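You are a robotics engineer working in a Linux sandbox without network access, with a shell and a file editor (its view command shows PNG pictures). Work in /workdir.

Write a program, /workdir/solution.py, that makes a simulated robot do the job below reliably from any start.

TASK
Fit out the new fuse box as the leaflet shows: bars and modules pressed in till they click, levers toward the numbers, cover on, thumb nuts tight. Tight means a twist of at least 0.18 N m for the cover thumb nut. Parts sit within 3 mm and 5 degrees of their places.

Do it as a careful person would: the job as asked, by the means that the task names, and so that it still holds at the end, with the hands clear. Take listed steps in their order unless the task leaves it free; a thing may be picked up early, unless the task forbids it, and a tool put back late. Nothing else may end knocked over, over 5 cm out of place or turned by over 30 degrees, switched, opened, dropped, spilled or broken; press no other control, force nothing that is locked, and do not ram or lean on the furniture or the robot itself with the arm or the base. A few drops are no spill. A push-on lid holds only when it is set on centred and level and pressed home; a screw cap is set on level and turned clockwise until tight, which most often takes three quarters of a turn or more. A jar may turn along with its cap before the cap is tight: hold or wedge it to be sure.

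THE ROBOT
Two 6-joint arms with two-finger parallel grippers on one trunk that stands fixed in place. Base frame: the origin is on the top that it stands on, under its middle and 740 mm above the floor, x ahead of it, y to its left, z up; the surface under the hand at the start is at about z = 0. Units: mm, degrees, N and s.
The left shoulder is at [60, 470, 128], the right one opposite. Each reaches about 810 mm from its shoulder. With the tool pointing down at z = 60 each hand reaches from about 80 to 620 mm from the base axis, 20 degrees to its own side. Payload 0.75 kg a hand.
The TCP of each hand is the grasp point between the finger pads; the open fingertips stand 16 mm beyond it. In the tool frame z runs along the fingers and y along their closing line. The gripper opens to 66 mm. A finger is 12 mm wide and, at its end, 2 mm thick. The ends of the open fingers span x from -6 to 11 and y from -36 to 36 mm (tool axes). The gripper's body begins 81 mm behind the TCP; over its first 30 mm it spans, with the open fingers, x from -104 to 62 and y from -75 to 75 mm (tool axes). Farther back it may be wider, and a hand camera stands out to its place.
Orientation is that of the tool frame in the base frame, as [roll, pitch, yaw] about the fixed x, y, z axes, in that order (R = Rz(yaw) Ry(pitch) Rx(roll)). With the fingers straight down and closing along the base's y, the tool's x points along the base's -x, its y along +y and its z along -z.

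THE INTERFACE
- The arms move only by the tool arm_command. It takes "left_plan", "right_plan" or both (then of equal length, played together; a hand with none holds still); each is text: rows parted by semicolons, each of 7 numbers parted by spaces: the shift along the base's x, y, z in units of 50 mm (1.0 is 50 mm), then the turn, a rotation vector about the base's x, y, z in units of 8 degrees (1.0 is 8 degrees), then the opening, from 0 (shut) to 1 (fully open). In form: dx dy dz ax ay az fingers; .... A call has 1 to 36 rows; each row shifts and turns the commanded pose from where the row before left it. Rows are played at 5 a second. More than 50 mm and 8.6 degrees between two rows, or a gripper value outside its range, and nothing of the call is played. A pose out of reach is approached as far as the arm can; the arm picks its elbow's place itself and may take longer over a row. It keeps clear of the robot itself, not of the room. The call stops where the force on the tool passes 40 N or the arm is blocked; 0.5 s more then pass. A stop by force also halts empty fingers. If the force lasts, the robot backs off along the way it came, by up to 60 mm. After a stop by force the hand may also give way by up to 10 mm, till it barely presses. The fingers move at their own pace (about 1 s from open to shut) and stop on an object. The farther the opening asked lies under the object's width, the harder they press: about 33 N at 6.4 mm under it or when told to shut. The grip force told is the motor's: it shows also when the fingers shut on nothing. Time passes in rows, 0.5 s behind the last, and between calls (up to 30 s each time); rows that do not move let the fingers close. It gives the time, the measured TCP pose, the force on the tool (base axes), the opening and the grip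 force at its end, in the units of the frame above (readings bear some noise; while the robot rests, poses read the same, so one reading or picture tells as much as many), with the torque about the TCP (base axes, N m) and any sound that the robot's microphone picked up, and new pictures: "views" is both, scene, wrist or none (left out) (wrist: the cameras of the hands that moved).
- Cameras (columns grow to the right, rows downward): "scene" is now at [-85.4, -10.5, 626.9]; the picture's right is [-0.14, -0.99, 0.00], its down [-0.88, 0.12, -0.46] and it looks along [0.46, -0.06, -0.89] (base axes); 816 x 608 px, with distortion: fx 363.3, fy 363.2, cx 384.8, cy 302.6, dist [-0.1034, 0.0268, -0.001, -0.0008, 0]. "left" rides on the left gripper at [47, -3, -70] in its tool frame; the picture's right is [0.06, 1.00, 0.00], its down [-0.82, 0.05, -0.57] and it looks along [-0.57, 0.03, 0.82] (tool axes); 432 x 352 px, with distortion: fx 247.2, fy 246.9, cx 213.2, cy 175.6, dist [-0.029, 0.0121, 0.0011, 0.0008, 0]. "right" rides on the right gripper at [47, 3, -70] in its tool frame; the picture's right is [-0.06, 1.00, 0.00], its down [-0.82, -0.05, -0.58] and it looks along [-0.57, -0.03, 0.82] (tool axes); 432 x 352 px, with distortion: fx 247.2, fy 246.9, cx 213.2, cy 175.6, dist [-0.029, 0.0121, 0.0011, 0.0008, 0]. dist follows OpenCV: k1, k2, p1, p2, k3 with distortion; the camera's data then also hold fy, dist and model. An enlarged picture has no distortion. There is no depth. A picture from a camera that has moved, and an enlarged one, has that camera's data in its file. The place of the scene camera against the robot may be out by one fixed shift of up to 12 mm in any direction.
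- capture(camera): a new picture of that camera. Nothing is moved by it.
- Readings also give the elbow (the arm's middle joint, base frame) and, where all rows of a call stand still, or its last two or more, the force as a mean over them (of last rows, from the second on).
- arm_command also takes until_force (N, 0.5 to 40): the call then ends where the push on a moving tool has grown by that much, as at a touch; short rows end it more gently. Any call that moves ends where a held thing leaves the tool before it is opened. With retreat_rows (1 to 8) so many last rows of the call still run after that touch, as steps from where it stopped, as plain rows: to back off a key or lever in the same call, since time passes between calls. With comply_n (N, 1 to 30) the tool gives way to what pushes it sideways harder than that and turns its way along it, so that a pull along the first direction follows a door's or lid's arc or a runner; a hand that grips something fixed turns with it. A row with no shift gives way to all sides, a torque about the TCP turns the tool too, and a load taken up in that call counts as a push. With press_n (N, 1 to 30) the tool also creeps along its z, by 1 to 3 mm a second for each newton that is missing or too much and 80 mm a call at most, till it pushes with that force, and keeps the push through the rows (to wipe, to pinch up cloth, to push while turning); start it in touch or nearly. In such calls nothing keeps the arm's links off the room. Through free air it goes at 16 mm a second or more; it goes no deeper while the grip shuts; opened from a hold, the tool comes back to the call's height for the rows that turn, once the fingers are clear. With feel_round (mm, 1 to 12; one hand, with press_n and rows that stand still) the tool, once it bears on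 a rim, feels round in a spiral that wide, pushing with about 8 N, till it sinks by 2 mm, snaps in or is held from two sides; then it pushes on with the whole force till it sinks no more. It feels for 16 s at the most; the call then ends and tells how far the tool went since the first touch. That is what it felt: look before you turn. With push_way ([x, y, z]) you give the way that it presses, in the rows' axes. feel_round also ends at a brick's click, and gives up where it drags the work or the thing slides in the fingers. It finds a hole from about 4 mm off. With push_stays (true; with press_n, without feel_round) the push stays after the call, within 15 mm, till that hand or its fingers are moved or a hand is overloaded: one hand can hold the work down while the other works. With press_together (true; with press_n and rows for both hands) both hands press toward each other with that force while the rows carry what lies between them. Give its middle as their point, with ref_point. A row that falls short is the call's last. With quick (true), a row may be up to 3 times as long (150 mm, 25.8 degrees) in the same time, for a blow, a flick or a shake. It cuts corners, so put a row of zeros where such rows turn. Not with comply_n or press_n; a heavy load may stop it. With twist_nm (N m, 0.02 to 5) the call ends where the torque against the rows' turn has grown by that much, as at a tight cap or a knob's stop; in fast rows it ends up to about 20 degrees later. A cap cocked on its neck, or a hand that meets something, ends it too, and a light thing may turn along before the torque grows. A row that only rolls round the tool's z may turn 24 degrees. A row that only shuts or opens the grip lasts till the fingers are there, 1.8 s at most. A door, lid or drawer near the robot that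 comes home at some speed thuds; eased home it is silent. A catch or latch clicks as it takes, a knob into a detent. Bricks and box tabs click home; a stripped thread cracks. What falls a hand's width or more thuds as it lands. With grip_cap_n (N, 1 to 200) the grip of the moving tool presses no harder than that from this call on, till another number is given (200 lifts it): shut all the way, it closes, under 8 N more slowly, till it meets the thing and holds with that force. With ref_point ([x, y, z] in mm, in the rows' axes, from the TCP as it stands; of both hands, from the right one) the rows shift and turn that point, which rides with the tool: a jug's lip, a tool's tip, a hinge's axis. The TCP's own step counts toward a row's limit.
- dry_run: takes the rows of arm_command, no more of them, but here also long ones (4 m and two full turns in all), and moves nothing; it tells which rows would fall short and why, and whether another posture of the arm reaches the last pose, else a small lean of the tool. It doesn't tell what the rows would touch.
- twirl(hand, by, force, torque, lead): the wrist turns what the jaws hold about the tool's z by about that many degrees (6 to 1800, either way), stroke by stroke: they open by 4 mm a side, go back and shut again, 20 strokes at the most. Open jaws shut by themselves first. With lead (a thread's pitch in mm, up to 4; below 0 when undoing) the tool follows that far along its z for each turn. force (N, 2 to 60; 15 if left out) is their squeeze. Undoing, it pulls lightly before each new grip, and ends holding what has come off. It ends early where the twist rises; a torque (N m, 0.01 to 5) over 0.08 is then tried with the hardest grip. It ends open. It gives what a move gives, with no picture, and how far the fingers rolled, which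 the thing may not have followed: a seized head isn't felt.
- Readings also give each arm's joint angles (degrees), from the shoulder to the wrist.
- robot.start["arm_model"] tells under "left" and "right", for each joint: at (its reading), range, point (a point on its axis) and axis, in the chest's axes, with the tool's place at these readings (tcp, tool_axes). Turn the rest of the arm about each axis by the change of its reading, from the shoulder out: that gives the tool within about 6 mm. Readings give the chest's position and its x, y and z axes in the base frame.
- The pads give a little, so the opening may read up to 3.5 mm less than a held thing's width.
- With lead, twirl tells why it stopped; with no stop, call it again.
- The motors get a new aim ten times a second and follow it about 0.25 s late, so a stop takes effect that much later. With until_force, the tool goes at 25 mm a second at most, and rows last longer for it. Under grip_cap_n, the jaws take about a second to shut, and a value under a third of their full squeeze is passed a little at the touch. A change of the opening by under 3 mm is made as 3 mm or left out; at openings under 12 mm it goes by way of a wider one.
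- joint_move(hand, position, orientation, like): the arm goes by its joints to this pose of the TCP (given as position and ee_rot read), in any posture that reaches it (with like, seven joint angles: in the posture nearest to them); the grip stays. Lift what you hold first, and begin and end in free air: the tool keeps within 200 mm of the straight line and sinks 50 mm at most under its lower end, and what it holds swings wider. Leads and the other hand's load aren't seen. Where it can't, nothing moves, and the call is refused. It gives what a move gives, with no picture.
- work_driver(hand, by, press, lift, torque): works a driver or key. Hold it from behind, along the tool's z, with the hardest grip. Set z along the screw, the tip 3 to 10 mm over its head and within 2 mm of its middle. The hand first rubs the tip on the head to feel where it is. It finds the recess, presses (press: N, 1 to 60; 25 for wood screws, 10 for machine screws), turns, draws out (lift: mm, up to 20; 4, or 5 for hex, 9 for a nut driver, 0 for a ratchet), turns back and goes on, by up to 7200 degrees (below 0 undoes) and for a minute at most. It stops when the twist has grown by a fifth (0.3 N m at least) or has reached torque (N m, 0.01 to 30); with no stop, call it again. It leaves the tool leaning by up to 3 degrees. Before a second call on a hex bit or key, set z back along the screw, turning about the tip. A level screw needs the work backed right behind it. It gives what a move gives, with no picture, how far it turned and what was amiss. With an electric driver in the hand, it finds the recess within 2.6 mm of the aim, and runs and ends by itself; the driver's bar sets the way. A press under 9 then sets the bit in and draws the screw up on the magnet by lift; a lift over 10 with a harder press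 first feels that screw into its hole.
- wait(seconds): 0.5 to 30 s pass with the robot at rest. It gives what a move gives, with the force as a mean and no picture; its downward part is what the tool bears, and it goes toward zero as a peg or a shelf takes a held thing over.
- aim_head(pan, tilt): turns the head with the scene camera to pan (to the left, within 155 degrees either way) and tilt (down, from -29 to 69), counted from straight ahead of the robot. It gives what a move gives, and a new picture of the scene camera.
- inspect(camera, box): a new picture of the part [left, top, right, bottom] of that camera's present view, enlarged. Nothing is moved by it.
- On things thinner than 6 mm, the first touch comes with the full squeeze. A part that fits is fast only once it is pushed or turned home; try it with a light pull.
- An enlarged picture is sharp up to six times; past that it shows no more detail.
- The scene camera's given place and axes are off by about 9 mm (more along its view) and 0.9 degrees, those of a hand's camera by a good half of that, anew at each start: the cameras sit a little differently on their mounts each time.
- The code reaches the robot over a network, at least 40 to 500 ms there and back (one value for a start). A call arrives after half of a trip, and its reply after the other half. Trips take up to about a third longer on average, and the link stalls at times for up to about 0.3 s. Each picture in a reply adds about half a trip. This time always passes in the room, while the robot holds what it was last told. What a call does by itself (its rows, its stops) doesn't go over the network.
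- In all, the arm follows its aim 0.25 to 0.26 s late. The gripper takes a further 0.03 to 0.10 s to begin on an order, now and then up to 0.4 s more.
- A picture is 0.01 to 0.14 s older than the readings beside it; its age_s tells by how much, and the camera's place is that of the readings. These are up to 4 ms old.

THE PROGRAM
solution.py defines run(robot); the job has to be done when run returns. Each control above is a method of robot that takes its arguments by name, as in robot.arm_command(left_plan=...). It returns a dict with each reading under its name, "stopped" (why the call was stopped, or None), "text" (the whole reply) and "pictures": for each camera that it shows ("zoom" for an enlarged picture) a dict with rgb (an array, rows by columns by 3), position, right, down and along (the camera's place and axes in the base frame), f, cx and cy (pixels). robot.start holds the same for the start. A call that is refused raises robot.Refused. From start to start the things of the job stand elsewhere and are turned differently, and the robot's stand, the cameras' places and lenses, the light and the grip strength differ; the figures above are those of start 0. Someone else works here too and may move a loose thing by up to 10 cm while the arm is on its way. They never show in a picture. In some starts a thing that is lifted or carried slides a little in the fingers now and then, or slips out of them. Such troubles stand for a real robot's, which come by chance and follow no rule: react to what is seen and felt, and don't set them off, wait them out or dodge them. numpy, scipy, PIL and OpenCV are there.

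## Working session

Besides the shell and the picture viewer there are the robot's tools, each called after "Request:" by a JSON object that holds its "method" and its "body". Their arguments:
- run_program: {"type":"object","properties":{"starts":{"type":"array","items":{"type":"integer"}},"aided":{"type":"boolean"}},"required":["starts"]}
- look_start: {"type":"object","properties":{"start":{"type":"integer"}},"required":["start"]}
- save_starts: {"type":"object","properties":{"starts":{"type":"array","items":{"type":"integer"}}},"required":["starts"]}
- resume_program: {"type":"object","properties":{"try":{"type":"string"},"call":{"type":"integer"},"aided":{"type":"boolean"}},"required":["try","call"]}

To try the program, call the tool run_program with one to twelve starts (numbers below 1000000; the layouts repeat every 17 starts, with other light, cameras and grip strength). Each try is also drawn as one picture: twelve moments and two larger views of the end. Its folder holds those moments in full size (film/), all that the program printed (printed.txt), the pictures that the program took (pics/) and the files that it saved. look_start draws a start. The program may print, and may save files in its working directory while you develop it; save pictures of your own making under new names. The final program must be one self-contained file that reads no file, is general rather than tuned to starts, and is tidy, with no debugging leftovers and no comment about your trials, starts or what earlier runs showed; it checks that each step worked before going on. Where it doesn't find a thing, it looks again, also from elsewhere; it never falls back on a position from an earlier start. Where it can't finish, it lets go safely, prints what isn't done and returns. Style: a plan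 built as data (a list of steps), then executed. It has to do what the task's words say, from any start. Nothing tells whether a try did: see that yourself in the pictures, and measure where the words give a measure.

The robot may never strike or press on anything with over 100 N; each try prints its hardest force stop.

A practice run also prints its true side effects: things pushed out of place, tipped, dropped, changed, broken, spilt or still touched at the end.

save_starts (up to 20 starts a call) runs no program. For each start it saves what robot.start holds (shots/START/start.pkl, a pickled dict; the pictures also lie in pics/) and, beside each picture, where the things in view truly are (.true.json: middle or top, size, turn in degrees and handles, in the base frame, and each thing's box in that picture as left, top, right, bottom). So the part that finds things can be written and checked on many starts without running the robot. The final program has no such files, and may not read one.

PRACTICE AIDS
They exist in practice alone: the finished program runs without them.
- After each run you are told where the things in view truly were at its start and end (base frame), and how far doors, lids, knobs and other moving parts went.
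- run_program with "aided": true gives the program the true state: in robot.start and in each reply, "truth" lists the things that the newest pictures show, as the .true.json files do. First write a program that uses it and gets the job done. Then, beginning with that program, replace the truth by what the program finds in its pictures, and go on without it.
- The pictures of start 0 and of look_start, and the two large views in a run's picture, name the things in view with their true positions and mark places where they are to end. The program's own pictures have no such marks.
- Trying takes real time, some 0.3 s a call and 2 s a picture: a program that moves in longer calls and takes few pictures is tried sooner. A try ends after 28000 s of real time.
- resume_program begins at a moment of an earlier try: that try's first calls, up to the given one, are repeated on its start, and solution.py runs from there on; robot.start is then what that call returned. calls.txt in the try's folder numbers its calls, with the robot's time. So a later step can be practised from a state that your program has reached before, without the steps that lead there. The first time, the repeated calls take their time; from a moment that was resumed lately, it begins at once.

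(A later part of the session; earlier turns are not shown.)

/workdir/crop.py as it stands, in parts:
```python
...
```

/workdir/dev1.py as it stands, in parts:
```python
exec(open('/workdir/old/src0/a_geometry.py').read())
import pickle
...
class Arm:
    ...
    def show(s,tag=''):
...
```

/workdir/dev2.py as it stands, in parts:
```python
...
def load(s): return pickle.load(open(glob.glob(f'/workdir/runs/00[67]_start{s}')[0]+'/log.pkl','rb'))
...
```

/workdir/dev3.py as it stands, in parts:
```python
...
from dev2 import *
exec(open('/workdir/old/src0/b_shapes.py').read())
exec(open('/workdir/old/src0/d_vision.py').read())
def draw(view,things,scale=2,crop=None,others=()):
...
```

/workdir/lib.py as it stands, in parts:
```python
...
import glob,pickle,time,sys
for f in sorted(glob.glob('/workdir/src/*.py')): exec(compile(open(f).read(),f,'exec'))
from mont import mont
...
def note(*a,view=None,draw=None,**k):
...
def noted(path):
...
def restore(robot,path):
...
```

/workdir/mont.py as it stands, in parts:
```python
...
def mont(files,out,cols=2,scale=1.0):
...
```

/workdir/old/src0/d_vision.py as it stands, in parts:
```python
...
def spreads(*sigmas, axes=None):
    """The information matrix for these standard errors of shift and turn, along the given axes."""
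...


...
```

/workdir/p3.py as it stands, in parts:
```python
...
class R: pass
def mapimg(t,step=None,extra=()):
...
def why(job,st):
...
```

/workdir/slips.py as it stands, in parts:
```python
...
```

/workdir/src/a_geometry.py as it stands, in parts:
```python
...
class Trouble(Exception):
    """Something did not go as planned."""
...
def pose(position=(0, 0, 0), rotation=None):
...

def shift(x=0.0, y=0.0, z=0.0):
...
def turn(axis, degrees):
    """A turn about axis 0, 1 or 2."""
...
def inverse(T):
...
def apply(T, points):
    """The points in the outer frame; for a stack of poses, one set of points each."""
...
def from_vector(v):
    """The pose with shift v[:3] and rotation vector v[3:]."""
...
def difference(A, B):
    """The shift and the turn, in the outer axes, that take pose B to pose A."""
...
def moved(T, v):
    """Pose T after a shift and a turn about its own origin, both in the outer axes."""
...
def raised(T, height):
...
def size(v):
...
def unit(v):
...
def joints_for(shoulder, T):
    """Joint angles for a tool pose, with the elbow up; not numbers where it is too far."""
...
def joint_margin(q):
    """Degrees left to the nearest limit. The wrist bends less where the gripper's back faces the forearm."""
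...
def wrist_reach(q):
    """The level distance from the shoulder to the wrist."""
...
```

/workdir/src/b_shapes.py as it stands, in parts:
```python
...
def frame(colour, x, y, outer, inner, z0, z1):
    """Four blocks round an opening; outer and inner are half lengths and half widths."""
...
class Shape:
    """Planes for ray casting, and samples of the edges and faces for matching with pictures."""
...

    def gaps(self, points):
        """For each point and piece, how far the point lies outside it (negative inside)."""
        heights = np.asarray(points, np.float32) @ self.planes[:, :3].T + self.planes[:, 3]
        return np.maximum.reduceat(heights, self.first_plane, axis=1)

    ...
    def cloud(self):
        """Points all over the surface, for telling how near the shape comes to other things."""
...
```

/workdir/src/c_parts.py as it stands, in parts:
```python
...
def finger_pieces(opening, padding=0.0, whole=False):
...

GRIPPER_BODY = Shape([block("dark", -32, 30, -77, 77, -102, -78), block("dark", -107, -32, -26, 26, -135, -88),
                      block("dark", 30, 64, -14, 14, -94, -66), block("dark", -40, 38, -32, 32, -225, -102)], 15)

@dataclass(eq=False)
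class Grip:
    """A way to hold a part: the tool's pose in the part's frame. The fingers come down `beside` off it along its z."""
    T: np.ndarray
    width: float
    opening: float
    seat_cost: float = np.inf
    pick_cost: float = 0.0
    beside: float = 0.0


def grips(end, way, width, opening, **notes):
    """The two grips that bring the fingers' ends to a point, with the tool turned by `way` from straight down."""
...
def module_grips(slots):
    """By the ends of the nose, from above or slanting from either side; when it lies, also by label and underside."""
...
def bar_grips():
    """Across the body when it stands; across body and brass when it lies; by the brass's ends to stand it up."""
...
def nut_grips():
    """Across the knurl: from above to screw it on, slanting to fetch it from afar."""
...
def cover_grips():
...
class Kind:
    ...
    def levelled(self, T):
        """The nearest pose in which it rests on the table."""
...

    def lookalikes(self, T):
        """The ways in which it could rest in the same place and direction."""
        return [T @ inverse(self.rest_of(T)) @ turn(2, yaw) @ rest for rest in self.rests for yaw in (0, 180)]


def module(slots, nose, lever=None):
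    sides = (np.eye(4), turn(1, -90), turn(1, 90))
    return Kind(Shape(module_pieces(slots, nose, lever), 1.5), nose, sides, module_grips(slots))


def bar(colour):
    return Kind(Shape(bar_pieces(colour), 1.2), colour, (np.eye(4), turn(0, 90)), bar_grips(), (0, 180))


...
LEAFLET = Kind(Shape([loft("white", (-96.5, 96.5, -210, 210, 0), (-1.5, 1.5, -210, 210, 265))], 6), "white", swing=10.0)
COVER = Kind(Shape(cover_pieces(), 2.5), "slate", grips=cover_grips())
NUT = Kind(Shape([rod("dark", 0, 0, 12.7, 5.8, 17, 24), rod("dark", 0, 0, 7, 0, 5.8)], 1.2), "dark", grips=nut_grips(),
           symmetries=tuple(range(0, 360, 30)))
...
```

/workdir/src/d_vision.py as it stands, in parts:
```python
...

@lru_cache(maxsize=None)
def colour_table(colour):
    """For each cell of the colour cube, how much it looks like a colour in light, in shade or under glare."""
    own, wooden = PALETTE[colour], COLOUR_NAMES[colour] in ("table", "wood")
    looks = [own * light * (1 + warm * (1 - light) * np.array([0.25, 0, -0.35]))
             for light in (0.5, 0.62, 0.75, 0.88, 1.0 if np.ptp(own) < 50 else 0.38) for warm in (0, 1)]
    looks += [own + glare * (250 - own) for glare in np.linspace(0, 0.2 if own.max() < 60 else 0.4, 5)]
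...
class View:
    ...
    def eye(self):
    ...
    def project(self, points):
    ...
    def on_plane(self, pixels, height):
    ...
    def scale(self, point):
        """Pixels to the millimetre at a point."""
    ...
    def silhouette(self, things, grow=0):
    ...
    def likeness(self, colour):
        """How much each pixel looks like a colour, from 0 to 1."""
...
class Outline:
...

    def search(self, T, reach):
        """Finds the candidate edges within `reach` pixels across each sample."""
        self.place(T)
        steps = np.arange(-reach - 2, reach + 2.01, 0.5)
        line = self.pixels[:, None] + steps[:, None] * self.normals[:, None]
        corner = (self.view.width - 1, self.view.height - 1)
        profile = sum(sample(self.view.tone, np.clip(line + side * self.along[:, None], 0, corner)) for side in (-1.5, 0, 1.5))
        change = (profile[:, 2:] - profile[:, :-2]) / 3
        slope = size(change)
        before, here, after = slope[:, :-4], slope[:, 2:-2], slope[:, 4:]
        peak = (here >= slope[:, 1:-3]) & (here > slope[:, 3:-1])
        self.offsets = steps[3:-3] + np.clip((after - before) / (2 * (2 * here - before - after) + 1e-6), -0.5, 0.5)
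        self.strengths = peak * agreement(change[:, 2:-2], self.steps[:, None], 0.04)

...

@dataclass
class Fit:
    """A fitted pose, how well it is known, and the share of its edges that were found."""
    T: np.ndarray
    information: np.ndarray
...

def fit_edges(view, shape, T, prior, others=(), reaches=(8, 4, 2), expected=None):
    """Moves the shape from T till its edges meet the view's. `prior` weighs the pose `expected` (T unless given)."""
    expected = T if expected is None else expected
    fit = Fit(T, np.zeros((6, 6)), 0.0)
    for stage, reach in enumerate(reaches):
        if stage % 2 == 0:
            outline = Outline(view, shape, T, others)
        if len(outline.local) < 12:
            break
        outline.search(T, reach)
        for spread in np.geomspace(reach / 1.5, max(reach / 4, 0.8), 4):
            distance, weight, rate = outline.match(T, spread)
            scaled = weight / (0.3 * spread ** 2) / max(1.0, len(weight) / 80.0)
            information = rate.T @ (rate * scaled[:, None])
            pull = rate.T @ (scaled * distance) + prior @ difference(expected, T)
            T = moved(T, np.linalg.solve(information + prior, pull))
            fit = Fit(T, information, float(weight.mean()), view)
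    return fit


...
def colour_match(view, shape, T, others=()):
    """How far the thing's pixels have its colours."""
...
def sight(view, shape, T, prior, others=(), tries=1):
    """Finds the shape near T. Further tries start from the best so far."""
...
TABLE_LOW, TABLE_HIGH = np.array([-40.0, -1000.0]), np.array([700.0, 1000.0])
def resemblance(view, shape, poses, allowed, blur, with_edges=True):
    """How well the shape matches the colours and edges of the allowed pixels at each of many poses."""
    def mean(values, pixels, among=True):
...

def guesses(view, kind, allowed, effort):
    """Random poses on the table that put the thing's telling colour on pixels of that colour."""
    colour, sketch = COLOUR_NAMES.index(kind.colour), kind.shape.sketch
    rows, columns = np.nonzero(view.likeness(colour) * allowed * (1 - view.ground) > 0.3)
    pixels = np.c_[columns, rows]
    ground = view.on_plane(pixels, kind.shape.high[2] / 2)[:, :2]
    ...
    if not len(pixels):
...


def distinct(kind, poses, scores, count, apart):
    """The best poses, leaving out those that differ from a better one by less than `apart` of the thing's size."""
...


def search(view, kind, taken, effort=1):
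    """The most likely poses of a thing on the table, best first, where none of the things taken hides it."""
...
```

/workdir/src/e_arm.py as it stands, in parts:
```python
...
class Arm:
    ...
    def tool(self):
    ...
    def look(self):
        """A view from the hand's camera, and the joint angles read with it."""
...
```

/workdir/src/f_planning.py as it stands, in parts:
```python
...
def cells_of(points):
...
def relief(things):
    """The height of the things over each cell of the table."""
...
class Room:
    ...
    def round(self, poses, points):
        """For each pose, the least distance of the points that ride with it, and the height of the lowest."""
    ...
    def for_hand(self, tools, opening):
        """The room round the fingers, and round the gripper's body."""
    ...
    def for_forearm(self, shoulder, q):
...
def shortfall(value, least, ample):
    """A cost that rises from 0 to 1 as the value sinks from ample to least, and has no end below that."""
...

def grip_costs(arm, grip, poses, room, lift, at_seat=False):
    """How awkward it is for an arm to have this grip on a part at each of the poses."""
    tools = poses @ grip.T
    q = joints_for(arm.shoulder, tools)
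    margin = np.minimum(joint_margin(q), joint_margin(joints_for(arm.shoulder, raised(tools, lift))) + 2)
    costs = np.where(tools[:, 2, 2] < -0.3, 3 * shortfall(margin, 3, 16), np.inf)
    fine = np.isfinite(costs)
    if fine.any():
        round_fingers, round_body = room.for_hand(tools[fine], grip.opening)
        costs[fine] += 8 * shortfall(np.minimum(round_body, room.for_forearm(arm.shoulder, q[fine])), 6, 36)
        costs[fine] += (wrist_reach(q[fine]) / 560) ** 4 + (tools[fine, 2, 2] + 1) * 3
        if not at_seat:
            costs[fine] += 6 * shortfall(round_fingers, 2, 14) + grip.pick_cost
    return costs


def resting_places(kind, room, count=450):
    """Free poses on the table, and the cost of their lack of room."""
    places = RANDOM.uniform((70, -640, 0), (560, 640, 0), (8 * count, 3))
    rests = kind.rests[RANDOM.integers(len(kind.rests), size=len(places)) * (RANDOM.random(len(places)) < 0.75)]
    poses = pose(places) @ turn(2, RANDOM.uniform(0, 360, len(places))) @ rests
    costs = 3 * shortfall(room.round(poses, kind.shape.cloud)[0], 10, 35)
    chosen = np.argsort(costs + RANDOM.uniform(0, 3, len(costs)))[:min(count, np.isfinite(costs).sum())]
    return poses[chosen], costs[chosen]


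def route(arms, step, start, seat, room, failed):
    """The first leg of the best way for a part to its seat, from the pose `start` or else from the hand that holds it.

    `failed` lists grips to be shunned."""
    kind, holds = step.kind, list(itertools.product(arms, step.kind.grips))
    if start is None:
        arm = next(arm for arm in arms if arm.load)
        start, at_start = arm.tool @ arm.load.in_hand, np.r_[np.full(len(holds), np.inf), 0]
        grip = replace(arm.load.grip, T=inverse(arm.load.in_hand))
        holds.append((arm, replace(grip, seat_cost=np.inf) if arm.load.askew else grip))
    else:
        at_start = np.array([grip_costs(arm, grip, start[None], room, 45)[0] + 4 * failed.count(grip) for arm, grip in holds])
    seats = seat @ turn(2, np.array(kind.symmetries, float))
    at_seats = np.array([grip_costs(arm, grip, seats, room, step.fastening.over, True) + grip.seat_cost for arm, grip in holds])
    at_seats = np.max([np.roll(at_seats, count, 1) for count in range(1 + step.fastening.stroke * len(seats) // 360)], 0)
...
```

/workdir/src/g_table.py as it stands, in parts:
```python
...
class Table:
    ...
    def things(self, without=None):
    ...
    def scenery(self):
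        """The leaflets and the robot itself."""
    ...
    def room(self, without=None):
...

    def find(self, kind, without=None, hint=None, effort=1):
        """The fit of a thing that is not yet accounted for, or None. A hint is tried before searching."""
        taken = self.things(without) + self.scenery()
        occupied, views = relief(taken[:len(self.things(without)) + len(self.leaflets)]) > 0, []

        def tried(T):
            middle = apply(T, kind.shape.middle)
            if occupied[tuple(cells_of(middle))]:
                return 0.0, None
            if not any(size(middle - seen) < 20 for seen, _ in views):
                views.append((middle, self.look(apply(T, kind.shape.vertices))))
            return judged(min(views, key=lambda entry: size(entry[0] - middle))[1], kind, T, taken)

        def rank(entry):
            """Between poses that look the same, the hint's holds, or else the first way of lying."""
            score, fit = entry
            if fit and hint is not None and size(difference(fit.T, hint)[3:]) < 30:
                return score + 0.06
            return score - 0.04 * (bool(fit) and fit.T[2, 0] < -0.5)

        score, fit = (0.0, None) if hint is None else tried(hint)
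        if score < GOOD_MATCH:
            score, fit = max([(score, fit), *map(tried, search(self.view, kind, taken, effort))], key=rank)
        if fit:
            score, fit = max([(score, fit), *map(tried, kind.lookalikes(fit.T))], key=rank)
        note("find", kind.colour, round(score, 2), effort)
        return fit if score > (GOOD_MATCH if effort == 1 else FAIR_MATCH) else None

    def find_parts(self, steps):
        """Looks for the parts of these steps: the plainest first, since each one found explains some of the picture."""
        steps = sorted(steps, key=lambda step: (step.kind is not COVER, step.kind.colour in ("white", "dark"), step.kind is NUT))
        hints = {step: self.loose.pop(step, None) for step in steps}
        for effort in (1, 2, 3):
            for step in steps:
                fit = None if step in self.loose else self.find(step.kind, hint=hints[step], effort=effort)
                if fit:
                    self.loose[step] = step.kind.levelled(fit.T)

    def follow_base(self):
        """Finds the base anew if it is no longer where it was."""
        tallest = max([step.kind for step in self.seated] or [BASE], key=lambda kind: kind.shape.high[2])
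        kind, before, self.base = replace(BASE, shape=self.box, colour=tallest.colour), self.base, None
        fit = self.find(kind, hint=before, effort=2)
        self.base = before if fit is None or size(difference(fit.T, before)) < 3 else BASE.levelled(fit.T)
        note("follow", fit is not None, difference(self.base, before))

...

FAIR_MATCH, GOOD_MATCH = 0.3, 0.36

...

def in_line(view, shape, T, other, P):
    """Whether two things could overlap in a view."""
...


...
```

```bash
cd /workdir; python - <<'EOF'
from crop import *
import os
fs=[f'runs/026_start22/n{n:04d}.jpg' for n in range(630,720) if os.path.exists(f'runs/026_start22/n{n:04d}.jpg')]
print(fs)
v,_=noted('runs/026_start22/n0646.pkl');uv=v.project(np.array([[298.,134,75]]))[0].astype(int)
a=cv2.resize(v.rgb[uv[1]-60:uv[1]+60,uv[0]-80:uv[0]+80,::-1],None,fx=4,fy=4,interpolation=cv2.INTER_CUBIC)
mont([a]+[cv2.resize(cv2.imread(f'runs/026_start22/n{n:04d}.jpg'),None,fx=0.7,fy=0.7) for n in (638,669,672) if os.path.exists(f'runs/026_start22/n{n:04d}.jpg')],'view/a.png',2)
EOF
```

```text
['runs/026_start22/n0630.jpg', 'runs/026_start22/n0631.jpg', 'runs/026_start22/n0633.jpg', 'runs/026_start22/n0634.jpg', 'runs/026_start22/n0636.jpg', 'runs/026_start22/n0637.jpg', 'runs/026_start22/n0646.jpg', 'runs/026_start22/n0650.jpg', 'runs/026_start22/n0654.jpg', 'runs/026_start22/n0656.jpg', 'runs/026_start22/n0658.jpg', 'runs/026_start22/n0660.jpg', 'runs/026_start22/n0662.jpg', 'runs/026_start22/n0664.jpg', 'runs/026_start22/n0665.jpg', 'runs/026_start22/n0666.jpg', 'runs/026_start22/n0668.jpg', 'runs/026_start22/n0670.jpg', 'runs/026_start22/n0672.jpg', 'runs/026_start22/n0674.jpg', 'runs/026_start22/n0676.jpg', 'runs/026_start22/n0678.jpg', 'runs/026_start22/n0679.jpg', 'runs/026_start22/n0680.jpg', 'runs/026_start22/n0681.jpg',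 'runs/026_start22/n0683.jpg', 'runs/026_start22/n0684.jpg', 'runs/026_start22/n0686.jpg', 'runs/026_start22/n0687.jpg', 'runs/026_start22/n0689.jpg', 'runs/026_start22/n0690.jpg', 'runs/026_start22/n0692.jpg', 'runs/026_start22/n0693.jpg', 'runs/026_start22/n0695.jpg', 'runs/026_start22/n0696.jpg', 'runs/026_start22/n0701.jpg', 'runs/026_start22/n0702.jpg', 'runs/026_start22/n0711.jpg', 'runs/026_start22/n0715.jpg', 'runs/026_start22/n0719.jpg']
```

View /workdir/view/a.png

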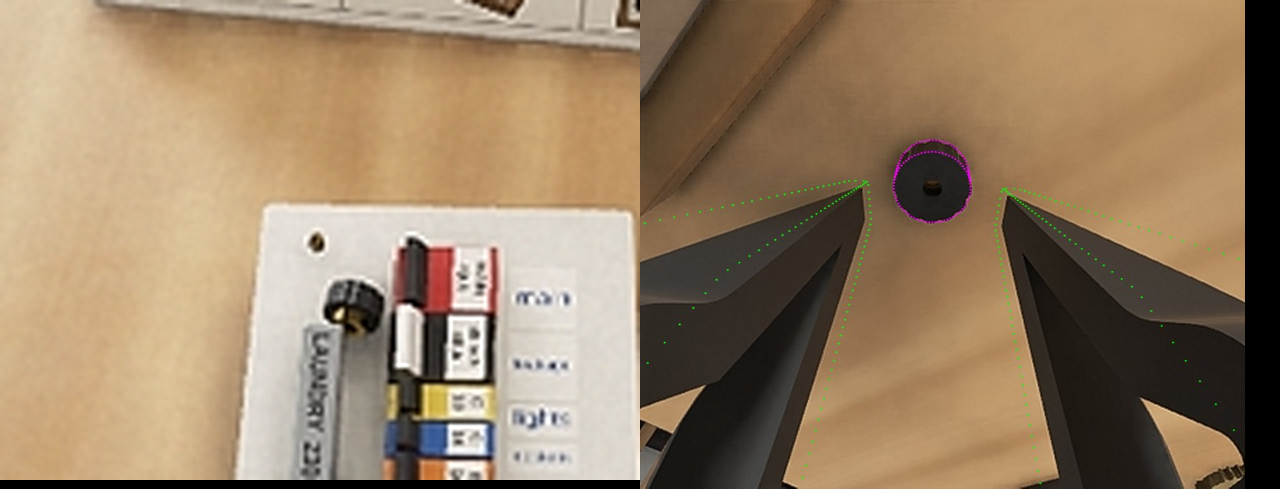

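```bash
cd /workdir
cat > ed.py <<'EOF'
def sub(f,a,b):
    f='/workdir/src/'+{'a':'a_geometry','b':'b_shapes','c':'c_parts','d':'d_vision','e':'e_arm','f':'f_planning','g':'g_table','h':'h_calibration','i':'i_job'}[f]+'.py'
    s=open(f).read();assert s.count(a)==1,(f,a,s.count(a));open(f,'w').write(s.replace(a,b))
def between(f,a,b,new):
    """replaces from the start of a up to (not including) b"""
    f='/workdir/src/'+{'a':'a_geometry','b':'b_shapes','c':'c_parts','d':'d_vision','e':'e_arm','f':'f_planning','g':'g_table','h':'h_calibration','i':'i_job'}[f]+'.py'
    s=open(f).read();assert s.count(a)==1,(f,a,s.count(a));i=s.index(a);j=len(s) if b is None else s.index(b,i+1);open(f,'w').write(s[:i]+new+s[j:])
EOF
python - <<'EOF'
from ed import *
# ---- parts
sub('c','''GRIPPER_BODY = Shape(''','''@lru_cache(maxsize=None)
def finger_cloud(opening):
    return Shape(finger_pieces(opening, whole=True), 7).cloud


GRIPPER_BODY = Shape(''')
sub('f','''@lru_cache(maxsize=None)
def finger_cloud(opening):
    return Shape(finger_pieces(opening, whole=True), 7).cloud


''','')
sub('c','''    """A way to hold a part: the tool's pose in the part's frame. The fingers come down `beside` off it along its z."""
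    T: np.ndarray
    width: float
    opening: float
    seat_cost: float = np.inf
    pick_cost: float = 0.0
    beside: float = 0.0
''','''    """A way to hold a part: the tool's pose in the part's frame."""
    T: np.ndarray
    width: float
    opening: float
    seat_cost: float = np.inf
    pick_cost: float = 0.0
    beside: float = 0.0  # the fingers come down this far off the part, along its z
    spare: bool = False  # the fingers come along their own length, not straight down

    def before(self, T, distance):
        """The tool's pose that far short of this grip on a part at T."""
        return T @ self.T @ shift(z=-distance) if self.spare else raised(T @ shift(z=self.beside) @ self.T, distance)
''')
sub('c','''@dataclass(eq=False)
class Kind:
    """A shape, the colour that gives it away, the ways it can rest and be held, and the turns that change nothing."""
    shape: Shape
    colour: str
    sides: tuple = (np.eye(4),)
    grips: list = field(default_factory=list)
    symmetries: tuple = (0,)
    swing: float = 180.0
''','''ACROSS_X, ACROSS_Y, ACROSS_Z = turn(2, 90), np.eye(4), turn(0, 90)


def module_pinches(slots):
    width = slots * SLOT_PITCH - 1
    pinches = [((0, y, z), ACROSS_X, width) for y, z in ((0, 26), (-28, 12), (28, 12), (-28, 32), (28, 32), (0, 54))]
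    for x in (-1, 1) if slots == 1 else (-10, 0, 10):
        pinches += [((x, 0, 56), ACROSS_Y, 45), ((x, 11, 38), ACROSS_Z, 56)]
        for side in SIDES:
            pinches += [((x, side * 29.2, 3.5), ACROSS_Y, 23), ((x, side * 33, 22), ACROSS_Z, 44)]
    return pinches


BAR_PINCHES = [pinch for x in (-25, -12, 0, 12, 25) for pinch in (((x, 0, 10), ACROSS_Y, 14), ((x, 0, 11.5), ACROSS_Z, 23))]
NUT_PINCHES = [((0, 0, 11.4), turn(2, yaw), 26) for yaw in range(0, 180, 30)]
COVER_PINCHES = [((x, -52, 53), ACROSS_Y, 16) for x in (-25, 0, 25)]


@dataclass(eq=False)
class Kind:
    """A shape, the colour that gives it away, the ways it can rest and be held, and the turns that change nothing.

    A pinch is a place where fingers can close on it: a point, a turn of the closing line, and the width there."""
    shape: Shape
    colour: str
    sides: tuple = (np.eye(4),)
    grips: list = field(default_factory=list)
    pinches: list = field(default_factory=list)
    symmetries: tuple = (0,)
    swing: float = 180.0

    @cached_property
    def spare_grips(self):
        """For awkward places: grips on all its pinches, from every side on which the part itself leaves room."""
        found = []
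        for point, closing, width in self.pinches:
            opening = min(width + 10, FULL_OPENING)
            swept = np.vstack([finger_cloud(width + 3), *(finger_cloud(opening) - (0, 0, back) for back in (0, 4, 12, 24))])
            for angle, depth in itertools.product(range(0, 360, 12), (2, 6)):
                way = closing @ turn(1, angle)
                pair = grips(point - depth * way[:3, 2], way, width, opening, pick_cost=9 - depth / 2, spare=True)
                found += [grip for grip in pair if self.shape.gaps(apply(grip.T, swept)).min() > 0.3]
        return found
''')
sub('c','''    def lookalikes(self, T):''','''    def lies_flat(self, T):
        return size(difference(self.levelled(T), T)) < 4.5

    def lookalikes(self, T):''')
sub('c','''nose, sides, module_grips(slots))''','''nose, sides, module_grips(slots), module_pinches(slots))''')
sub('c','''bar_grips(), (0, 180))''','''bar_grips(), BAR_PINCHES, (0, 180))''')
sub('c','''"slate", grips=cover_grips())''','''"slate", grips=cover_grips(), pinches=COVER_PINCHES)''')
between('c','NUT = Kind(','\n\n\n@dataclass','''NUT = Kind(Shape([rod("dark", 0, 0, 12.7, 5.8, 17, 24), rod("brass", 0, 0, 7, 0, 5.8)], 1.2), "dark",
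           (np.eye(4), turn(0, 90), turn(0, 180)), nut_grips(), NUT_PINCHES, tuple(range(0, 360, 30)))''')
# ---- planning
between('f','def grip_costs(',None,'''def grip_costs(arm, grip, poses, room, lift, at_seat=False):
    """How awkward it is for an arm to have this grip on a part at each of the poses."""
    tools, costs = poses @ grip.T, np.full(len(poses), np.inf)
    fine = tools[:, 2, 2] < -0.3
    if fine.any():
        stages = np.array([tools[fine], grip.before(poses[fine], 40), raised(tools[fine], lift)])
        margins = joint_margin(joints_for(arm.shoulder, stages)) + np.array([[0], [2], [2]])
        costs[fine] = 3 * shortfall(margins.min(0), 3, 16)
    fine = np.isfinite(costs)
    if fine.any():
        q = joints_for(arm.shoulder, tools[fine])
        round_fingers, round_body = room.for_hand(tools[fine], grip.opening)
        if grip.spare:
            round_body = np.minimum(round_body, room.for_hand(grip.before(poses[fine], 40), grip.opening)[1])
        costs[fine] += 8 * shortfall(np.minimum(round_body, room.for_forearm(arm.shoulder, q)), 6, 36)
        costs[fine] += (wrist_reach(q) / 560) ** 4 + (tools[fine, 2, 2] + 1) * 3
        if not at_seat:
            costs[fine] += 6 * shortfall(round_fingers, 1, 14) + grip.pick_cost
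    return costs


def resting_places(kind, room, count):
    """Free poses on the table, and the cost of their lack of room."""
    places = RANDOM.uniform((70, -640, 0), (560, 640, 0), (8 * count, 3))
    rests = kind.rests[RANDOM.integers(len(kind.rests), size=len(places)) * (RANDOM.random(len(places)) < 0.75)]
    poses = pose(places) @ turn(2, RANDOM.uniform(0, 360, len(places))) @ rests @ turn(2, RANDOM.choice(kind.symmetries, len(places)))
    costs = 3 * shortfall(room.round(poses, kind.shape.cloud[::2])[0], 10, 35)
    chosen = np.argsort(costs + RANDOM.uniform(0, 3, len(costs)))[:min(count, np.isfinite(costs).sum())]
    return poses[chosen], costs[chosen]


def best_leg(step, start, seat, room, holds, place_count):
    """The first leg of the best way from the pose `start`. A hold is an arm, a grip and their cost at the start."""
    kind, at_start = step.kind, np.array([cost for _, _, cost in holds])
    seats = seat @ turn(2, np.array(kind.symmetries, float))
    at_seats = np.array([grip_costs(arm, grip, seats, room, step.fastening.over, True) + grip.seat_cost for arm, grip, _ in holds])
    at_seats = np.max([np.roll(at_seats, count, 1) for count in range(1 + step.fastening.stroke * len(seats) // 360)], 0)
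    costs, ends = at_seats, seats
    if (at_start + at_seats.min(1)).min() > LEG_COST and place_count:
        places, cramped = resting_places(kind, room, place_count)
        at_places = np.array([grip_costs(arm, grip, places, room, 70) for arm, grip, _ in holds])
        onward = at_seats.min(1)
        for _ in range(4):
            from_place = (at_places + LEG_COST + onward[:, None]).min(0) + cramped
            onward = np.minimum(onward, (at_places + from_place).min(1, initial=np.inf))
        costs, ends = np.hstack([at_seats, at_places + from_place]), np.vstack([seats, places])
    total = at_start[:, None] + costs + size(ends[:, :3, 3] - start[:3, 3]) / 400
    hold, end = np.unravel_index(total.argmin(), total.shape)
    return Leg(*holds[hold][:2], ends[end], end < len(seats), total[hold, end])


def route(arms, step, start, seat, room, failed):
    """The next leg for a part at the pose `start`, or else in a hand. `failed` lists grips to be shunned."""
    def holds(choice):
        return [(arm, grip, grip_costs(arm, grip, start[None], room, 45)[0] + 4 * failed.count(grip))
                for arm, grip in itertools.product(arms, choice)]

    held = start is None
    if held:
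        hand = next(arm for arm in arms if arm.load)
        start, grip = hand.tool @ hand.load.in_hand, replace(hand.load.grip, T=inverse(hand.load.in_hand))
        usual = [(arm, other, np.inf) for arm, other in itertools.product(arms, step.kind.grips)]
        usual.append((hand, replace(grip, seat_cost=np.inf) if hand.load.askew else grip, 0.0))
    else:
        usual = holds(step.kind.grips)
    leg = best_leg(step, start, seat, room, usual, 450)
    if leg.cost > 4 * LEG_COST:
        spare = [] if held else [hold for hold in holds(step.kind.spare_grips) if np.isfinite(hold[2])]
        spare.sort(key=lambda hold: hold[2] + RANDOM.uniform(0, 8))
        leg = min(leg, best_leg(step, start, seat, room, usual + spare[:100], 1200), key=lambda leg: leg.cost)
    if not np.isfinite(leg.cost):
        raise Trouble("no grip brings it toward its seat")
    return leg
''')
EOF
cat > p4.py <<'EOF'
from p3 import *
import resource
for run,state,k,at in (('029_start60','0',1,None),('029_start69','8',9,None),('029_start67','6',7,(306,-281,104))):
    r=R();r.Refused=Exception;job=restore(r,f'runs/{run}/state_{state}.pkl');t=job.table;st=PLAN[k]
    if at: t.loose[st]=shift(*at[:2])@turn(2,at[2]+180)@st.kind.rests[1]
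    t0=time.time();n=len(st.kind.spare_grips);t1=time.time()
    leg=route(job.arms,st,t.loose[st],t.base@st.seat,t.room(st),[]);tool=t.loose[st]@leg.grip.T
    print(run,n,'%.1f %.1f'%(t1-t0,time.time()-t1),leg.arm.hand,leg.grip.spare,leg.grip.width,apply(leg.grip.T,FINGER_END),tool[:3,2],round(leg.cost,1),leg.to[:3,3],leg.to[2,:3],resource.getrusage(0).ru_maxrss//1000)
EOF
python p4.py
```

```text
029_start60 1200 0.7 2.1 left True 23 [24.19 -1.83 11.5 ] [-0.33 -0.24 -0.91] 53.3 [557.2  349.02   7.  ] [0. 1. 0.] 297
029_start69 1276 0.8 1.8 right True 45 [-6.97  0.   56.63] [ 0.1   0.01 -0.99] 41.7 [ 344.6  -479.21    8.6 ] [1. 0. 0.] 312
029_start67 1272 0.8 0.5 right False 45 [-4.    0.   58.33] [ 0. -0. -1.] 33.0 [ 125.19 -261.11    8.6 ] [1. 0. 0.] 312
```

```bash
cd /workdir; python - <<'EOF'
from ed import *
between('d','def guesses(','def distinct(','''def guesses(view, kind, allowed, effort, heights):
    """Random poses that put the thing's telling colour on pixels of that colour."""
    colour, sketch = COLOUR_NAMES.index(kind.colour), kind.shape.sketch
    rows, columns = np.nonzero(view.likeness(colour) * allowed * (1 - view.ground) > 0.3)
    pixels = np.c_[columns, rows]
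    ground = view.on_plane(pixels, kind.shape.high[2] / 2)[:, :2]
    pixels = pixels[np.all((ground > TABLE_LOW) & (ground < TABLE_HIGH), 1)]
    if not len(pixels):
        return np.zeros((0, 4, 4))
    count = effort * min(9000, 600 + 8 * len(pixels))
    pixels = pixels[RANDOM.integers(len(pixels), size=count)]
    poses = turn(2, RANDOM.uniform(-kind.swing, kind.swing, count)) @ kind.rests[RANDOM.integers(len(kind.rests), size=count)]
    if heights is not None:
        poses = moved(poses, RANDOM.standard_normal((count, 6)) * (0, 0, 0, 1, 1, 1) * RANDOM.uniform(0, 100, (count, 1)))
        lowest = apply(poses, kind.shape.vertices)[..., 2].min(1)
        poses = raised(poses, heights[tuple(cells_of(view.on_plane(pixels, 45.0)).T)] - lowest)
    own = sketch.face_points[sketch.face_colours == colour]
    points = apply(poses, own[RANDOM.integers(len(own), size=count), None])[:, 0]
    return pose(view.on_plane(pixels, points[:, 2]) - points) @ poses


''')
between('d','def search(',None,'''def search(view, kind, taken, effort=1, heights=None):
    """The most likely poses of a thing, best first, where none of the things taken hides it.

    It rests on the table; or, given a map of heights, it lies on that in any way."""
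    def scores_of(poses, blur, with_edges=True):
        parts = np.array_split(poses, 1 + len(poses) // 2000)
        return np.concatenate([resemblance(view, shape, part, allowed, blur, with_edges) for part in parts])

    shape, allowed = kind.shape, np.float32(~view.silhouette(taken))
    poses = guesses(view, kind, allowed, effort, heights)
    if not len(poses):
        return poses
    blur = max(1.0, round(shape.span * view.scale(poses[:, :3, 3].mean(0)) / 40))
    poses = poses[np.argsort(-scores_of(poses, blur, False))[:3000 * effort]]
    poses = distinct(kind, poses, scores_of(poses, blur), 80 * effort, 0.2)
    tumbled, stride = heights is not None, 0.7 * shape.span
    strides = np.array([stride, stride, stride * tumbled, 150 * tumbled, 150 * tumbled, min(kind.swing, 150)])
    rounds = [(0.06, 60), (0.05, 40), (0.035, 28), (0.025, 18), (0.015, 12), (0.01, 12)]
    for step, survivors in sorted(rounds * (1 + 2 * tumbled), reverse=True):
        middles = pose(apply(poses, shape.middle[None]))
        moves = RANDOM.standard_normal((len(poses), 16, 6)) * step * strides * (np.arange(16) > 0)[:, None]
        tried = middles @ from_vector(moves) @ inverse(middles) @ poses[:, None]
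        scores = scores_of(tried.reshape(-1, 4, 4), blur if step > 0.02 else max(1.0, blur / 2)).reshape(-1, 16)
        poses = distinct(kind, tried[np.arange(len(poses)), scores.argmax(1)], scores.max(1), survivors * effort, 0.15)
    return poses[:4 * effort]
''')
# table
sub('g','''    def find(self, kind, without=None, hint=None, effort=1):
        """The fit of a thing that is not yet accounted for, or None. A hint is tried before searching."""
        taken = self.things(without) + self.scenery()
        occupied, views = relief(taken[:len(self.things(without)) + len(self.leaflets)]) > 0, []
''','''    def find(self, kind, hint=None, effort=1):
        """The fit of a thing on the table that is not yet accounted for, or None. A hint is tried before searching."""
        taken = self.things() + self.scenery()
        occupied, views = relief(taken[:len(self.things()) + len(self.leaflets)]) > 0, []
''')
sub('g','''            return judged(min(views, key=lambda entry: size(entry[0] - middle))[1], kind, T, taken)
''','''            view = min(views, key=lambda entry: size(entry[0] - middle))[1]
            return judged(view, kind, T, taken, *((ROUGHLY_ON_TABLE, 4) if kind.shape.span > 320 else (ON_TABLE, 1)))
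''')
between('g','        def tried(T):','    def follow_base','''        def tried(T):
            middle = apply(T, kind.shape.middle)
            if occupied[tuple(cells_of(middle))]:
                return NO_FIT
            if not any(size(middle - seen) < 20 for seen, _ in views):
                views.append((middle, self.look(apply(T, kind.shape.vertices))))
            view = min(views, key=lambda entry: size(entry[0] - middle))[1]
            return judged(view, kind, T, taken, *((ROUGHLY_ON_TABLE, 4) if kind.shape.span > 320 else (ON_TABLE, 1)))

        def rank(fit):
            """Between poses that look the same, the hint's holds, or else the first way of lying."""
            if hint is not None and size(difference(fit.T, hint)[3:]) < 30:
                return fit.quality + 0.06
            return fit.quality - 0.04 * (fit.T[2, 0] < -0.5 or (kind is NUT and fit.T[2, 2] < 0.5))

        fit = NO_FIT if hint is None else tried(hint)
        if fit.quality < GOOD_MATCH:
            fit = max([fit, *map(tried, search(self.view, kind, taken, effort))], key=rank)
        if fit.quality > 0:
            fit = max([fit, *map(tried, kind.lookalikes(fit.T))], key=rank)
        note("find", kind.colour, round(fit.quality, 2), effort)
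        return fit if fit.quality > (GOOD_MATCH if effort == 1 else FAIR_MATCH) else None

    def find_stray(self, step):
        """The best fit of a part that may lie in any way, on or against other things or at its seat."""
        kind, known = step.kind, self.things(step)
        colour, heights, others = COLOUR_NAMES.index(kind.colour), relief(known), known + self.scenery()
        taken = self.scenery() + [(shape.only(colour), T) for shape, T in known if colour in shape.colours]
        spots, fits = [], [NO_FIT]
        for T in [*search(self.view, kind, taken, 1, heights), raised(self.base, 30) @ pose(-kind.shape.middle)]:
            spot = apply(T, kind.shape.middle)
            if self.clutter[tuple(cells_of(spot))] < 10 and all(size(spot - other) > 80 for other in spots):
                spots.append(spot)
        for spot in spots:
            view = self.look(spot + np.outer(SIDES, (110, 150, 0)))
            for T in search(view, kind, taken, 2, heights):
                T = fit_edges(view, kind.shape, T, anyhow(kind, T, 8, 8), reaches=(6, 4)).T
                fits += [judged(view, kind, P, others, anyhow(kind, P, 3, 6), 2) for P in settled(view, kind.shape, T, known)]
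        seat = raised(self.base @ step.seat, step.fastening.resting / 2)
        view = self.look(apply(seat, kind.shape.vertices))
        fits.append(judged(view, kind, seat, others, spreads(1.5, 1.5, 3, 1.5, 1.5, 1), 2))
        fit = max(fits, key=lambda fit: fit.quality)
        note("stray", step.name, fit.quality, fits[-1].quality, len(spots), len(fits), fit.T[:3, 3], fit.T[2, :3], view=fit.view, draw=[(kind.shape, fit.T)])
        return fit

    def find_parts(self, steps, strays=False):
        """Looks for the parts of these steps: the plainest first, since each one found explains some of the picture."""
        steps = sorted(steps, key=lambda step: (step.kind is not COVER, step.kind.colour in ("white", "dark"), step.kind is NUT))
        hints, scores = {step: self.loose.pop(step, None) for step in steps}, {}
        for effort in (1, 2, 3):
            for step in steps:
                fit = None if step in self.loose else self.find(step.kind, hints[step], effort)
                if fit:
                    self.loose[step], scores[step] = step.kind.levelled(fit.T), fit.quality
        for step in steps if strays else ():
            unmoved = step in scores and hints[step] is not None and size(difference(self.loose[step], hints[step])) < 8
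            if scores.get(step, 0) < (GOOD_MATCH if unmoved else SURE_MATCH):
                fit = self.find_stray(step)
                if fit.quality > max(FAIR_MATCH, 1.15 * scores.get(step, 0)):
                    self.loose[step] = fit.T

''')
between('g','FAIR_MATCH, GOOD_MATCH =','def in_line','''FAIR_MATCH, GOOD_MATCH, SURE_MATCH = 0.3, 0.36, 0.52


def judged(view, kind, T, others, prior, tries):
    """Fits a thing near T; the fit's quality here is that of its edges and its colours."""
    others = [(shape, P) for shape, P in others if in_line(view, shape, P, kind.shape, T)]
    fit = sight(view, kind.shape, T, prior, others, tries)
    return replace(fit, quality=fit.quality * np.sqrt(max(colour_match(view, kind.shape, fit.T, others), 0.0)))


def anyhow(kind, T, shift_error, turn_error):
    """The prior for a part that may be shifted and turned in any way. A nut's turn about its axis does not show."""
    return spreads(*[shift_error] * 3, turn_error, turn_error, 0.2 if kind is NUT else turn_error, axes=T)


def settled(view, shape, T, things):
    """The poses on the line of sight through T at which the thing comes to rest on the table or on other things."""
    poses = pose(np.outer(np.arange(-50, 50, 1.5), unit(apply(T, shape.middle) - view.eye))) @ T
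    points = apply(poses, shape.cloud[::2])
    gaps = points[..., 2].min(1)
    for other, P in things:
        if in_line(view, other, P, shape, T):
            gaps = np.minimum(gaps, [other.gaps(apply(inverse(P), cloud)).min() for cloud in points])
    free = gaps > -1.2
    return poses[:-1][free[:-1] & ~free[1:]]


''')
sub('d','''def fit_edges(view''','''NO_FIT = Fit(np.eye(4), np.zeros((6, 6)), 0.0)


def fit_edges(view''')
sub('b','''    def gaps(self, points):''','''    def only(self, colour):
        return Shape([piece for piece, own in zip(self.pieces, self.colours) if own == colour])

    def gaps(self, points):''')
EOF
sed -i 's/^NO_FIT = /NO_FIT = /' src/d_vision.py; grep -n "without" src/*.py
```

```text
src/g_table.py:42:    def things(self, without=None):
src/g_table.py:44:        return found + [(step.kind.shape, T) for step, T in self.loose.items() if step is not without]
src/g_table.py:54:    def room(self, without=None):
src/g_table.py:55:        things = self.things(without) + FIXTURES + [(LEAFLET_STEPS, T) for T in self.leaflets]
src/g_table.py:73:    def find(self, kind, without=None, hint=None, effort=1):
src/g_table.py:75:        taken = self.things(without) + self.scenery()
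src/g_table.py:76:        occupied, views = relief(taken[:len(self.things(without)) + len(self.leaflets)]) > 0, []Traceback (most recent call last):
  File "<stdin>", line 24, in <module>
  File "/workdir/ed.py", line 7, in between
    s=open(f).read();assert s.count(a)==1,(f,a,s.count(a));i=s.index(a);j=len(s) if b is None else s.index(b,i+1);open(f,'w').write(s[:i]+new+s[j:])
                            ^^^^^^^^^^^^^
AssertionError: ('/workdir/src/d_vision.py', 'def search(', 2)
```

```bash
cd /workdir; cat > /tmp/e1.py <<'EOF'
from ed import *
between('d','def search(view',None,'''def search(view, kind, taken, effort=1, heights=None):
    """The most likely poses of a thing, best first, where none of the things taken hides it.

    It rests on the table; or, given a map of heights, it lies on that in any way."""
    def scores_of(poses, blur, with_edges=True):
        parts = np.array_split(poses, 1 + len(poses) // 2000)
        return np.concatenate([resemblance(view, shape, part, allowed, blur, with_edges) for part in parts])

    shape, allowed = kind.shape, np.float32(~view.silhouette(taken))
    poses = guesses(view, kind, allowed, effort, heights)
    if not len(poses):
        return poses
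    blur = max(1.0, round(shape.span * view.scale(poses[:, :3, 3].mean(0)) / 40))
    poses = poses[np.argsort(-scores_of(poses, blur, False))[:3000 * effort]]
    poses = distinct(kind, poses, scores_of(poses, blur), 80 * effort, 0.2)
    tumbled, stride = heights is not None, 0.7 * shape.span
    strides = np.array([stride, stride, stride * tumbled, 150 * tumbled, 150 * tumbled, min(kind.swing, 150)])
    rounds = [(0.06, 60), (0.05, 40), (0.035, 28), (0.025, 18), (0.015, 12), (0.01, 4)]
    for step, survivors in sorted(rounds * (1 + 2 * tumbled), reverse=True):
        middles = pose(apply(poses, shape.middle[None]))
        moves = RANDOM.standard_normal((len(poses), 16, 6)) * step * strides * (np.arange(16) > 0)[:, None]
        tried = middles @ from_vector(moves) @ inverse(middles) @ poses[:, None]
        scores = scores_of(tried.reshape(-1, 4, 4), blur if step > 0.02 else max(1.0, blur / 2)).reshape(-1, 16)
        poses = distinct(kind, tried[np.arange(len(poses)), scores.argmax(1)], scores.max(1), survivors * effort, 0.15)
    return poses
''')
between('g','    def find(self, kind','    def follow_base','''    def find(self, kind, hint=None, effort=1):
        """The fit of a thing on the table that is not yet accounted for, or None. A hint is tried before searching."""
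        taken = self.things() + self.scenery()
        occupied, views = relief(taken[:len(self.things()) + len(self.leaflets)]) > 0, []

        def tried(T):
            middle = apply(T, kind.shape.middle)
            if occupied[tuple(cells_of(middle))]:
                return NO_FIT
            if not any(size(middle - seen) < 20 for seen, _ in views):
                views.append((middle, self.look(apply(T, kind.shape.vertices))))
            view = min(views, key=lambda entry: size(entry[0] - middle))[1]
            return judged(view, kind, T, taken, *((ROUGHLY_ON_TABLE, 4) if kind.shape.span > 320 else (ON_TABLE, 1)))

        def rank(fit):
            """Between poses that look the same, the hint's holds, or else the more usual way of lying."""
            if hint is not None and size(difference(fit.T, hint)[3:]) < 30:
                return fit.quality + 0.06
            return fit.quality - 0.04 * (fit.T[2, 0] < -0.5 or (kind is NUT and fit.T[2, 2] < 0.5))

        fit = NO_FIT if hint is None else tried(hint)
        if fit.quality < GOOD_MATCH:
            fit = max([fit, *map(tried, search(self.view, kind, taken, effort))], key=rank)
        if fit.quality > 0:
            fit = max([fit, *map(tried, kind.lookalikes(fit.T))], key=rank)
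        note("find", kind.colour, round(fit.quality, 2), effort)
        return fit if fit.quality > (GOOD_MATCH if effort == 1 else FAIR_MATCH) else None

    def find_stray(self, step):
        """The best fit of a part that may lie in any way, on or against other things or at its seat."""
        kind, known = step.kind, self.things(step)
        colour, heights, others = COLOUR_NAMES.index(kind.colour), relief(known), known + self.scenery()
        taken = self.scenery() + [(shape.only(colour), T) for shape, T in known if colour in shape.colours]
        spots, fits = [], []
        for T in [*search(self.view, kind, taken, 1, heights), raised(self.base, 30) @ pose(-kind.shape.middle)]:
            spot = apply(T, kind.shape.middle)
            if self.clutter[tuple(cells_of(spot))] < 10 and all(size(spot - other) > 80 for other in spots):
                spots.append(spot)
        for spot in spots:
            view = self.look(spot + np.outer(SIDES, (110, 150, 0)))
            for T in search(view, kind, taken, 2, heights):
                T = fit_edges(view, kind.shape, T, anyhow(kind, T, 8, 8), reaches=(6, 4)).T
                fits += [judged(view, kind, P, others, anyhow(kind, P, 3, 6), 2) for P in settled(view, kind.shape, T, known)]
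        seat = raised(self.base @ step.seat, step.fastening.resting / 2)
        view = self.look(apply(seat, kind.shape.vertices))
        fits.append(judged(view, kind, seat, others, spreads(1.5, 1.5, 3, 1.5, 1.5, 1), 2))
        fit = max(fits, key=lambda fit: fit.quality)
        note("stray", step.name, fit.quality, fits[-1].quality, len(spots), len(fits), fit.T[:3, 3], fit.T[2, :3], view=fit.view, draw=[(kind.shape, fit.T)])
        return fit

    def find_parts(self, steps, strays=False):
        """Looks for the parts of these steps: the plainest first, since each one found explains some of the picture."""
        steps = sorted(steps, key=lambda step: (step.kind is not COVER, step.kind.colour in ("white", "dark"), step.kind is NUT))
        hints, scores = {step: self.loose.pop(step, None) for step in steps}, {}
        for effort in (1, 2, 3):
            for step in steps:
                fit = None if step in self.loose else self.find(step.kind, hints[step], effort)
                if fit:
                    self.loose[step], scores[step] = step.kind.levelled(fit.T), fit.quality
        for step in steps if strays else ():
            unmoved = step in scores and hints[step] is not None and size(difference(self.loose[step], hints[step])) < 8
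            if scores.get(step, 0) < (GOOD_MATCH if unmoved else SURE_MATCH):
                fit = self.find_stray(step)
                if fit.quality > max(FAIR_MATCH, 1.15 * scores.get(step, 0)):
                    self.loose[step] = fit.T

''')
between('g','FAIR_MATCH, GOOD_MATCH =','def in_line','''FAIR_MATCH, GOOD_MATCH, SURE_MATCH = 0.3, 0.36, 0.52


def judged(view, kind, T, others, prior, tries):
    """Fits a thing near T; the fit's quality here is that of its edges and its colours."""
    others = [(shape, P) for shape, P in others if in_line(view, shape, P, kind.shape, T)]
    fit = sight(view, kind.shape, T, prior, others, tries)
    return replace(fit, quality=fit.quality * np.sqrt(max(colour_match(view, kind.shape, fit.T, others), 0.0)))


def anyhow(kind, T, shift_error, turn_error):
    """The prior for a part that may be shifted and turned in any way. A nut's turn about its axis does not show."""
    return spreads(*[shift_error] * 3, turn_error, turn_error, 0.2 if kind is NUT else turn_error, axes=T)


def settled(view, shape, T, things):
    """The poses on the line of sight through T at which the thing comes to rest on the table or on other things."""
    poses = pose(np.outer(np.arange(-50, 50, 1.5), unit(apply(T, shape.middle) - view.eye))) @ T
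    points = apply(poses, shape.cloud[::2])
    gaps = points[..., 2].min(1)
    for other, P in things:
        if in_line(view, other, P, shape, T):
            gaps = np.minimum(gaps, [other.gaps(apply(inverse(P), cloud)).min() for cloud in points])
    free = gaps > -1.2
    return poses[:-1][free[:-1] & ~free[1:]]


''')
sub('d','''def fit_edges(view''','''NO_FIT = Fit(np.eye(4), np.zeros((6, 6)), 0.0)


def fit_edges(view''')
sub('b','''    def gaps(self, points):''','''    def only(self, colour):
        return Shape([piece for piece, own in zip(self.pieces, self.colours) if own == colour])

    def gaps(self, points):''')
EOF
PYTHONPATH=. python /tmp/e1.py; cat u3.py
```

```text
import lib
from lib import *
NOTE['quiet']=True
par=eval(sys.argv[1]);lib.DAMP,lib.SOFT,lib.LEVEL,lib.SLOPE,lib.THIN=par
sc=[];lib.note=lambda *a,**k: sc.append(a[1:]) if a[0]=='find' else None
for s in SURV:
    r=FakeRobot(s);t=Table(r,r.arms);t.view=t.look();t0=time.time();P=r.truth;sc.clear()
    f=t.find(BASE,effort=2);out='%d base %.2f %.0f '%(s,f.quality,size(difference(f.T,P['base'])[3:]))
    t.correction=inverse(t.view.T)@P['base']@inverse(f.T)@t.view.T;t.base=P['base'];t.view=t.look()
    t.find_leaflets();t.find_parts(PLAN)
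    for st in PLAN:
        if st not in t.loose: out+=st.name+' NONE; ';continue
        d=min([difference(t.loose[st]@turn(2,y),P[n]) for y in st.kind.symmetries for n in P if KINDS[n] is st.kind],key=size)
        if size(d[:3])>8 or (size(d[3:])>4 and st.kind is not NUT): out+=st.name+' %d/%d; '%(size(d[:3]),size(d[3:]))
    print(par,out,len(t.leaflets),'low',sorted((round(float(x[1]),2),x[0]) for x in sc)[:3],'%.0fs'%(time.time()-t0),flush=True)
```

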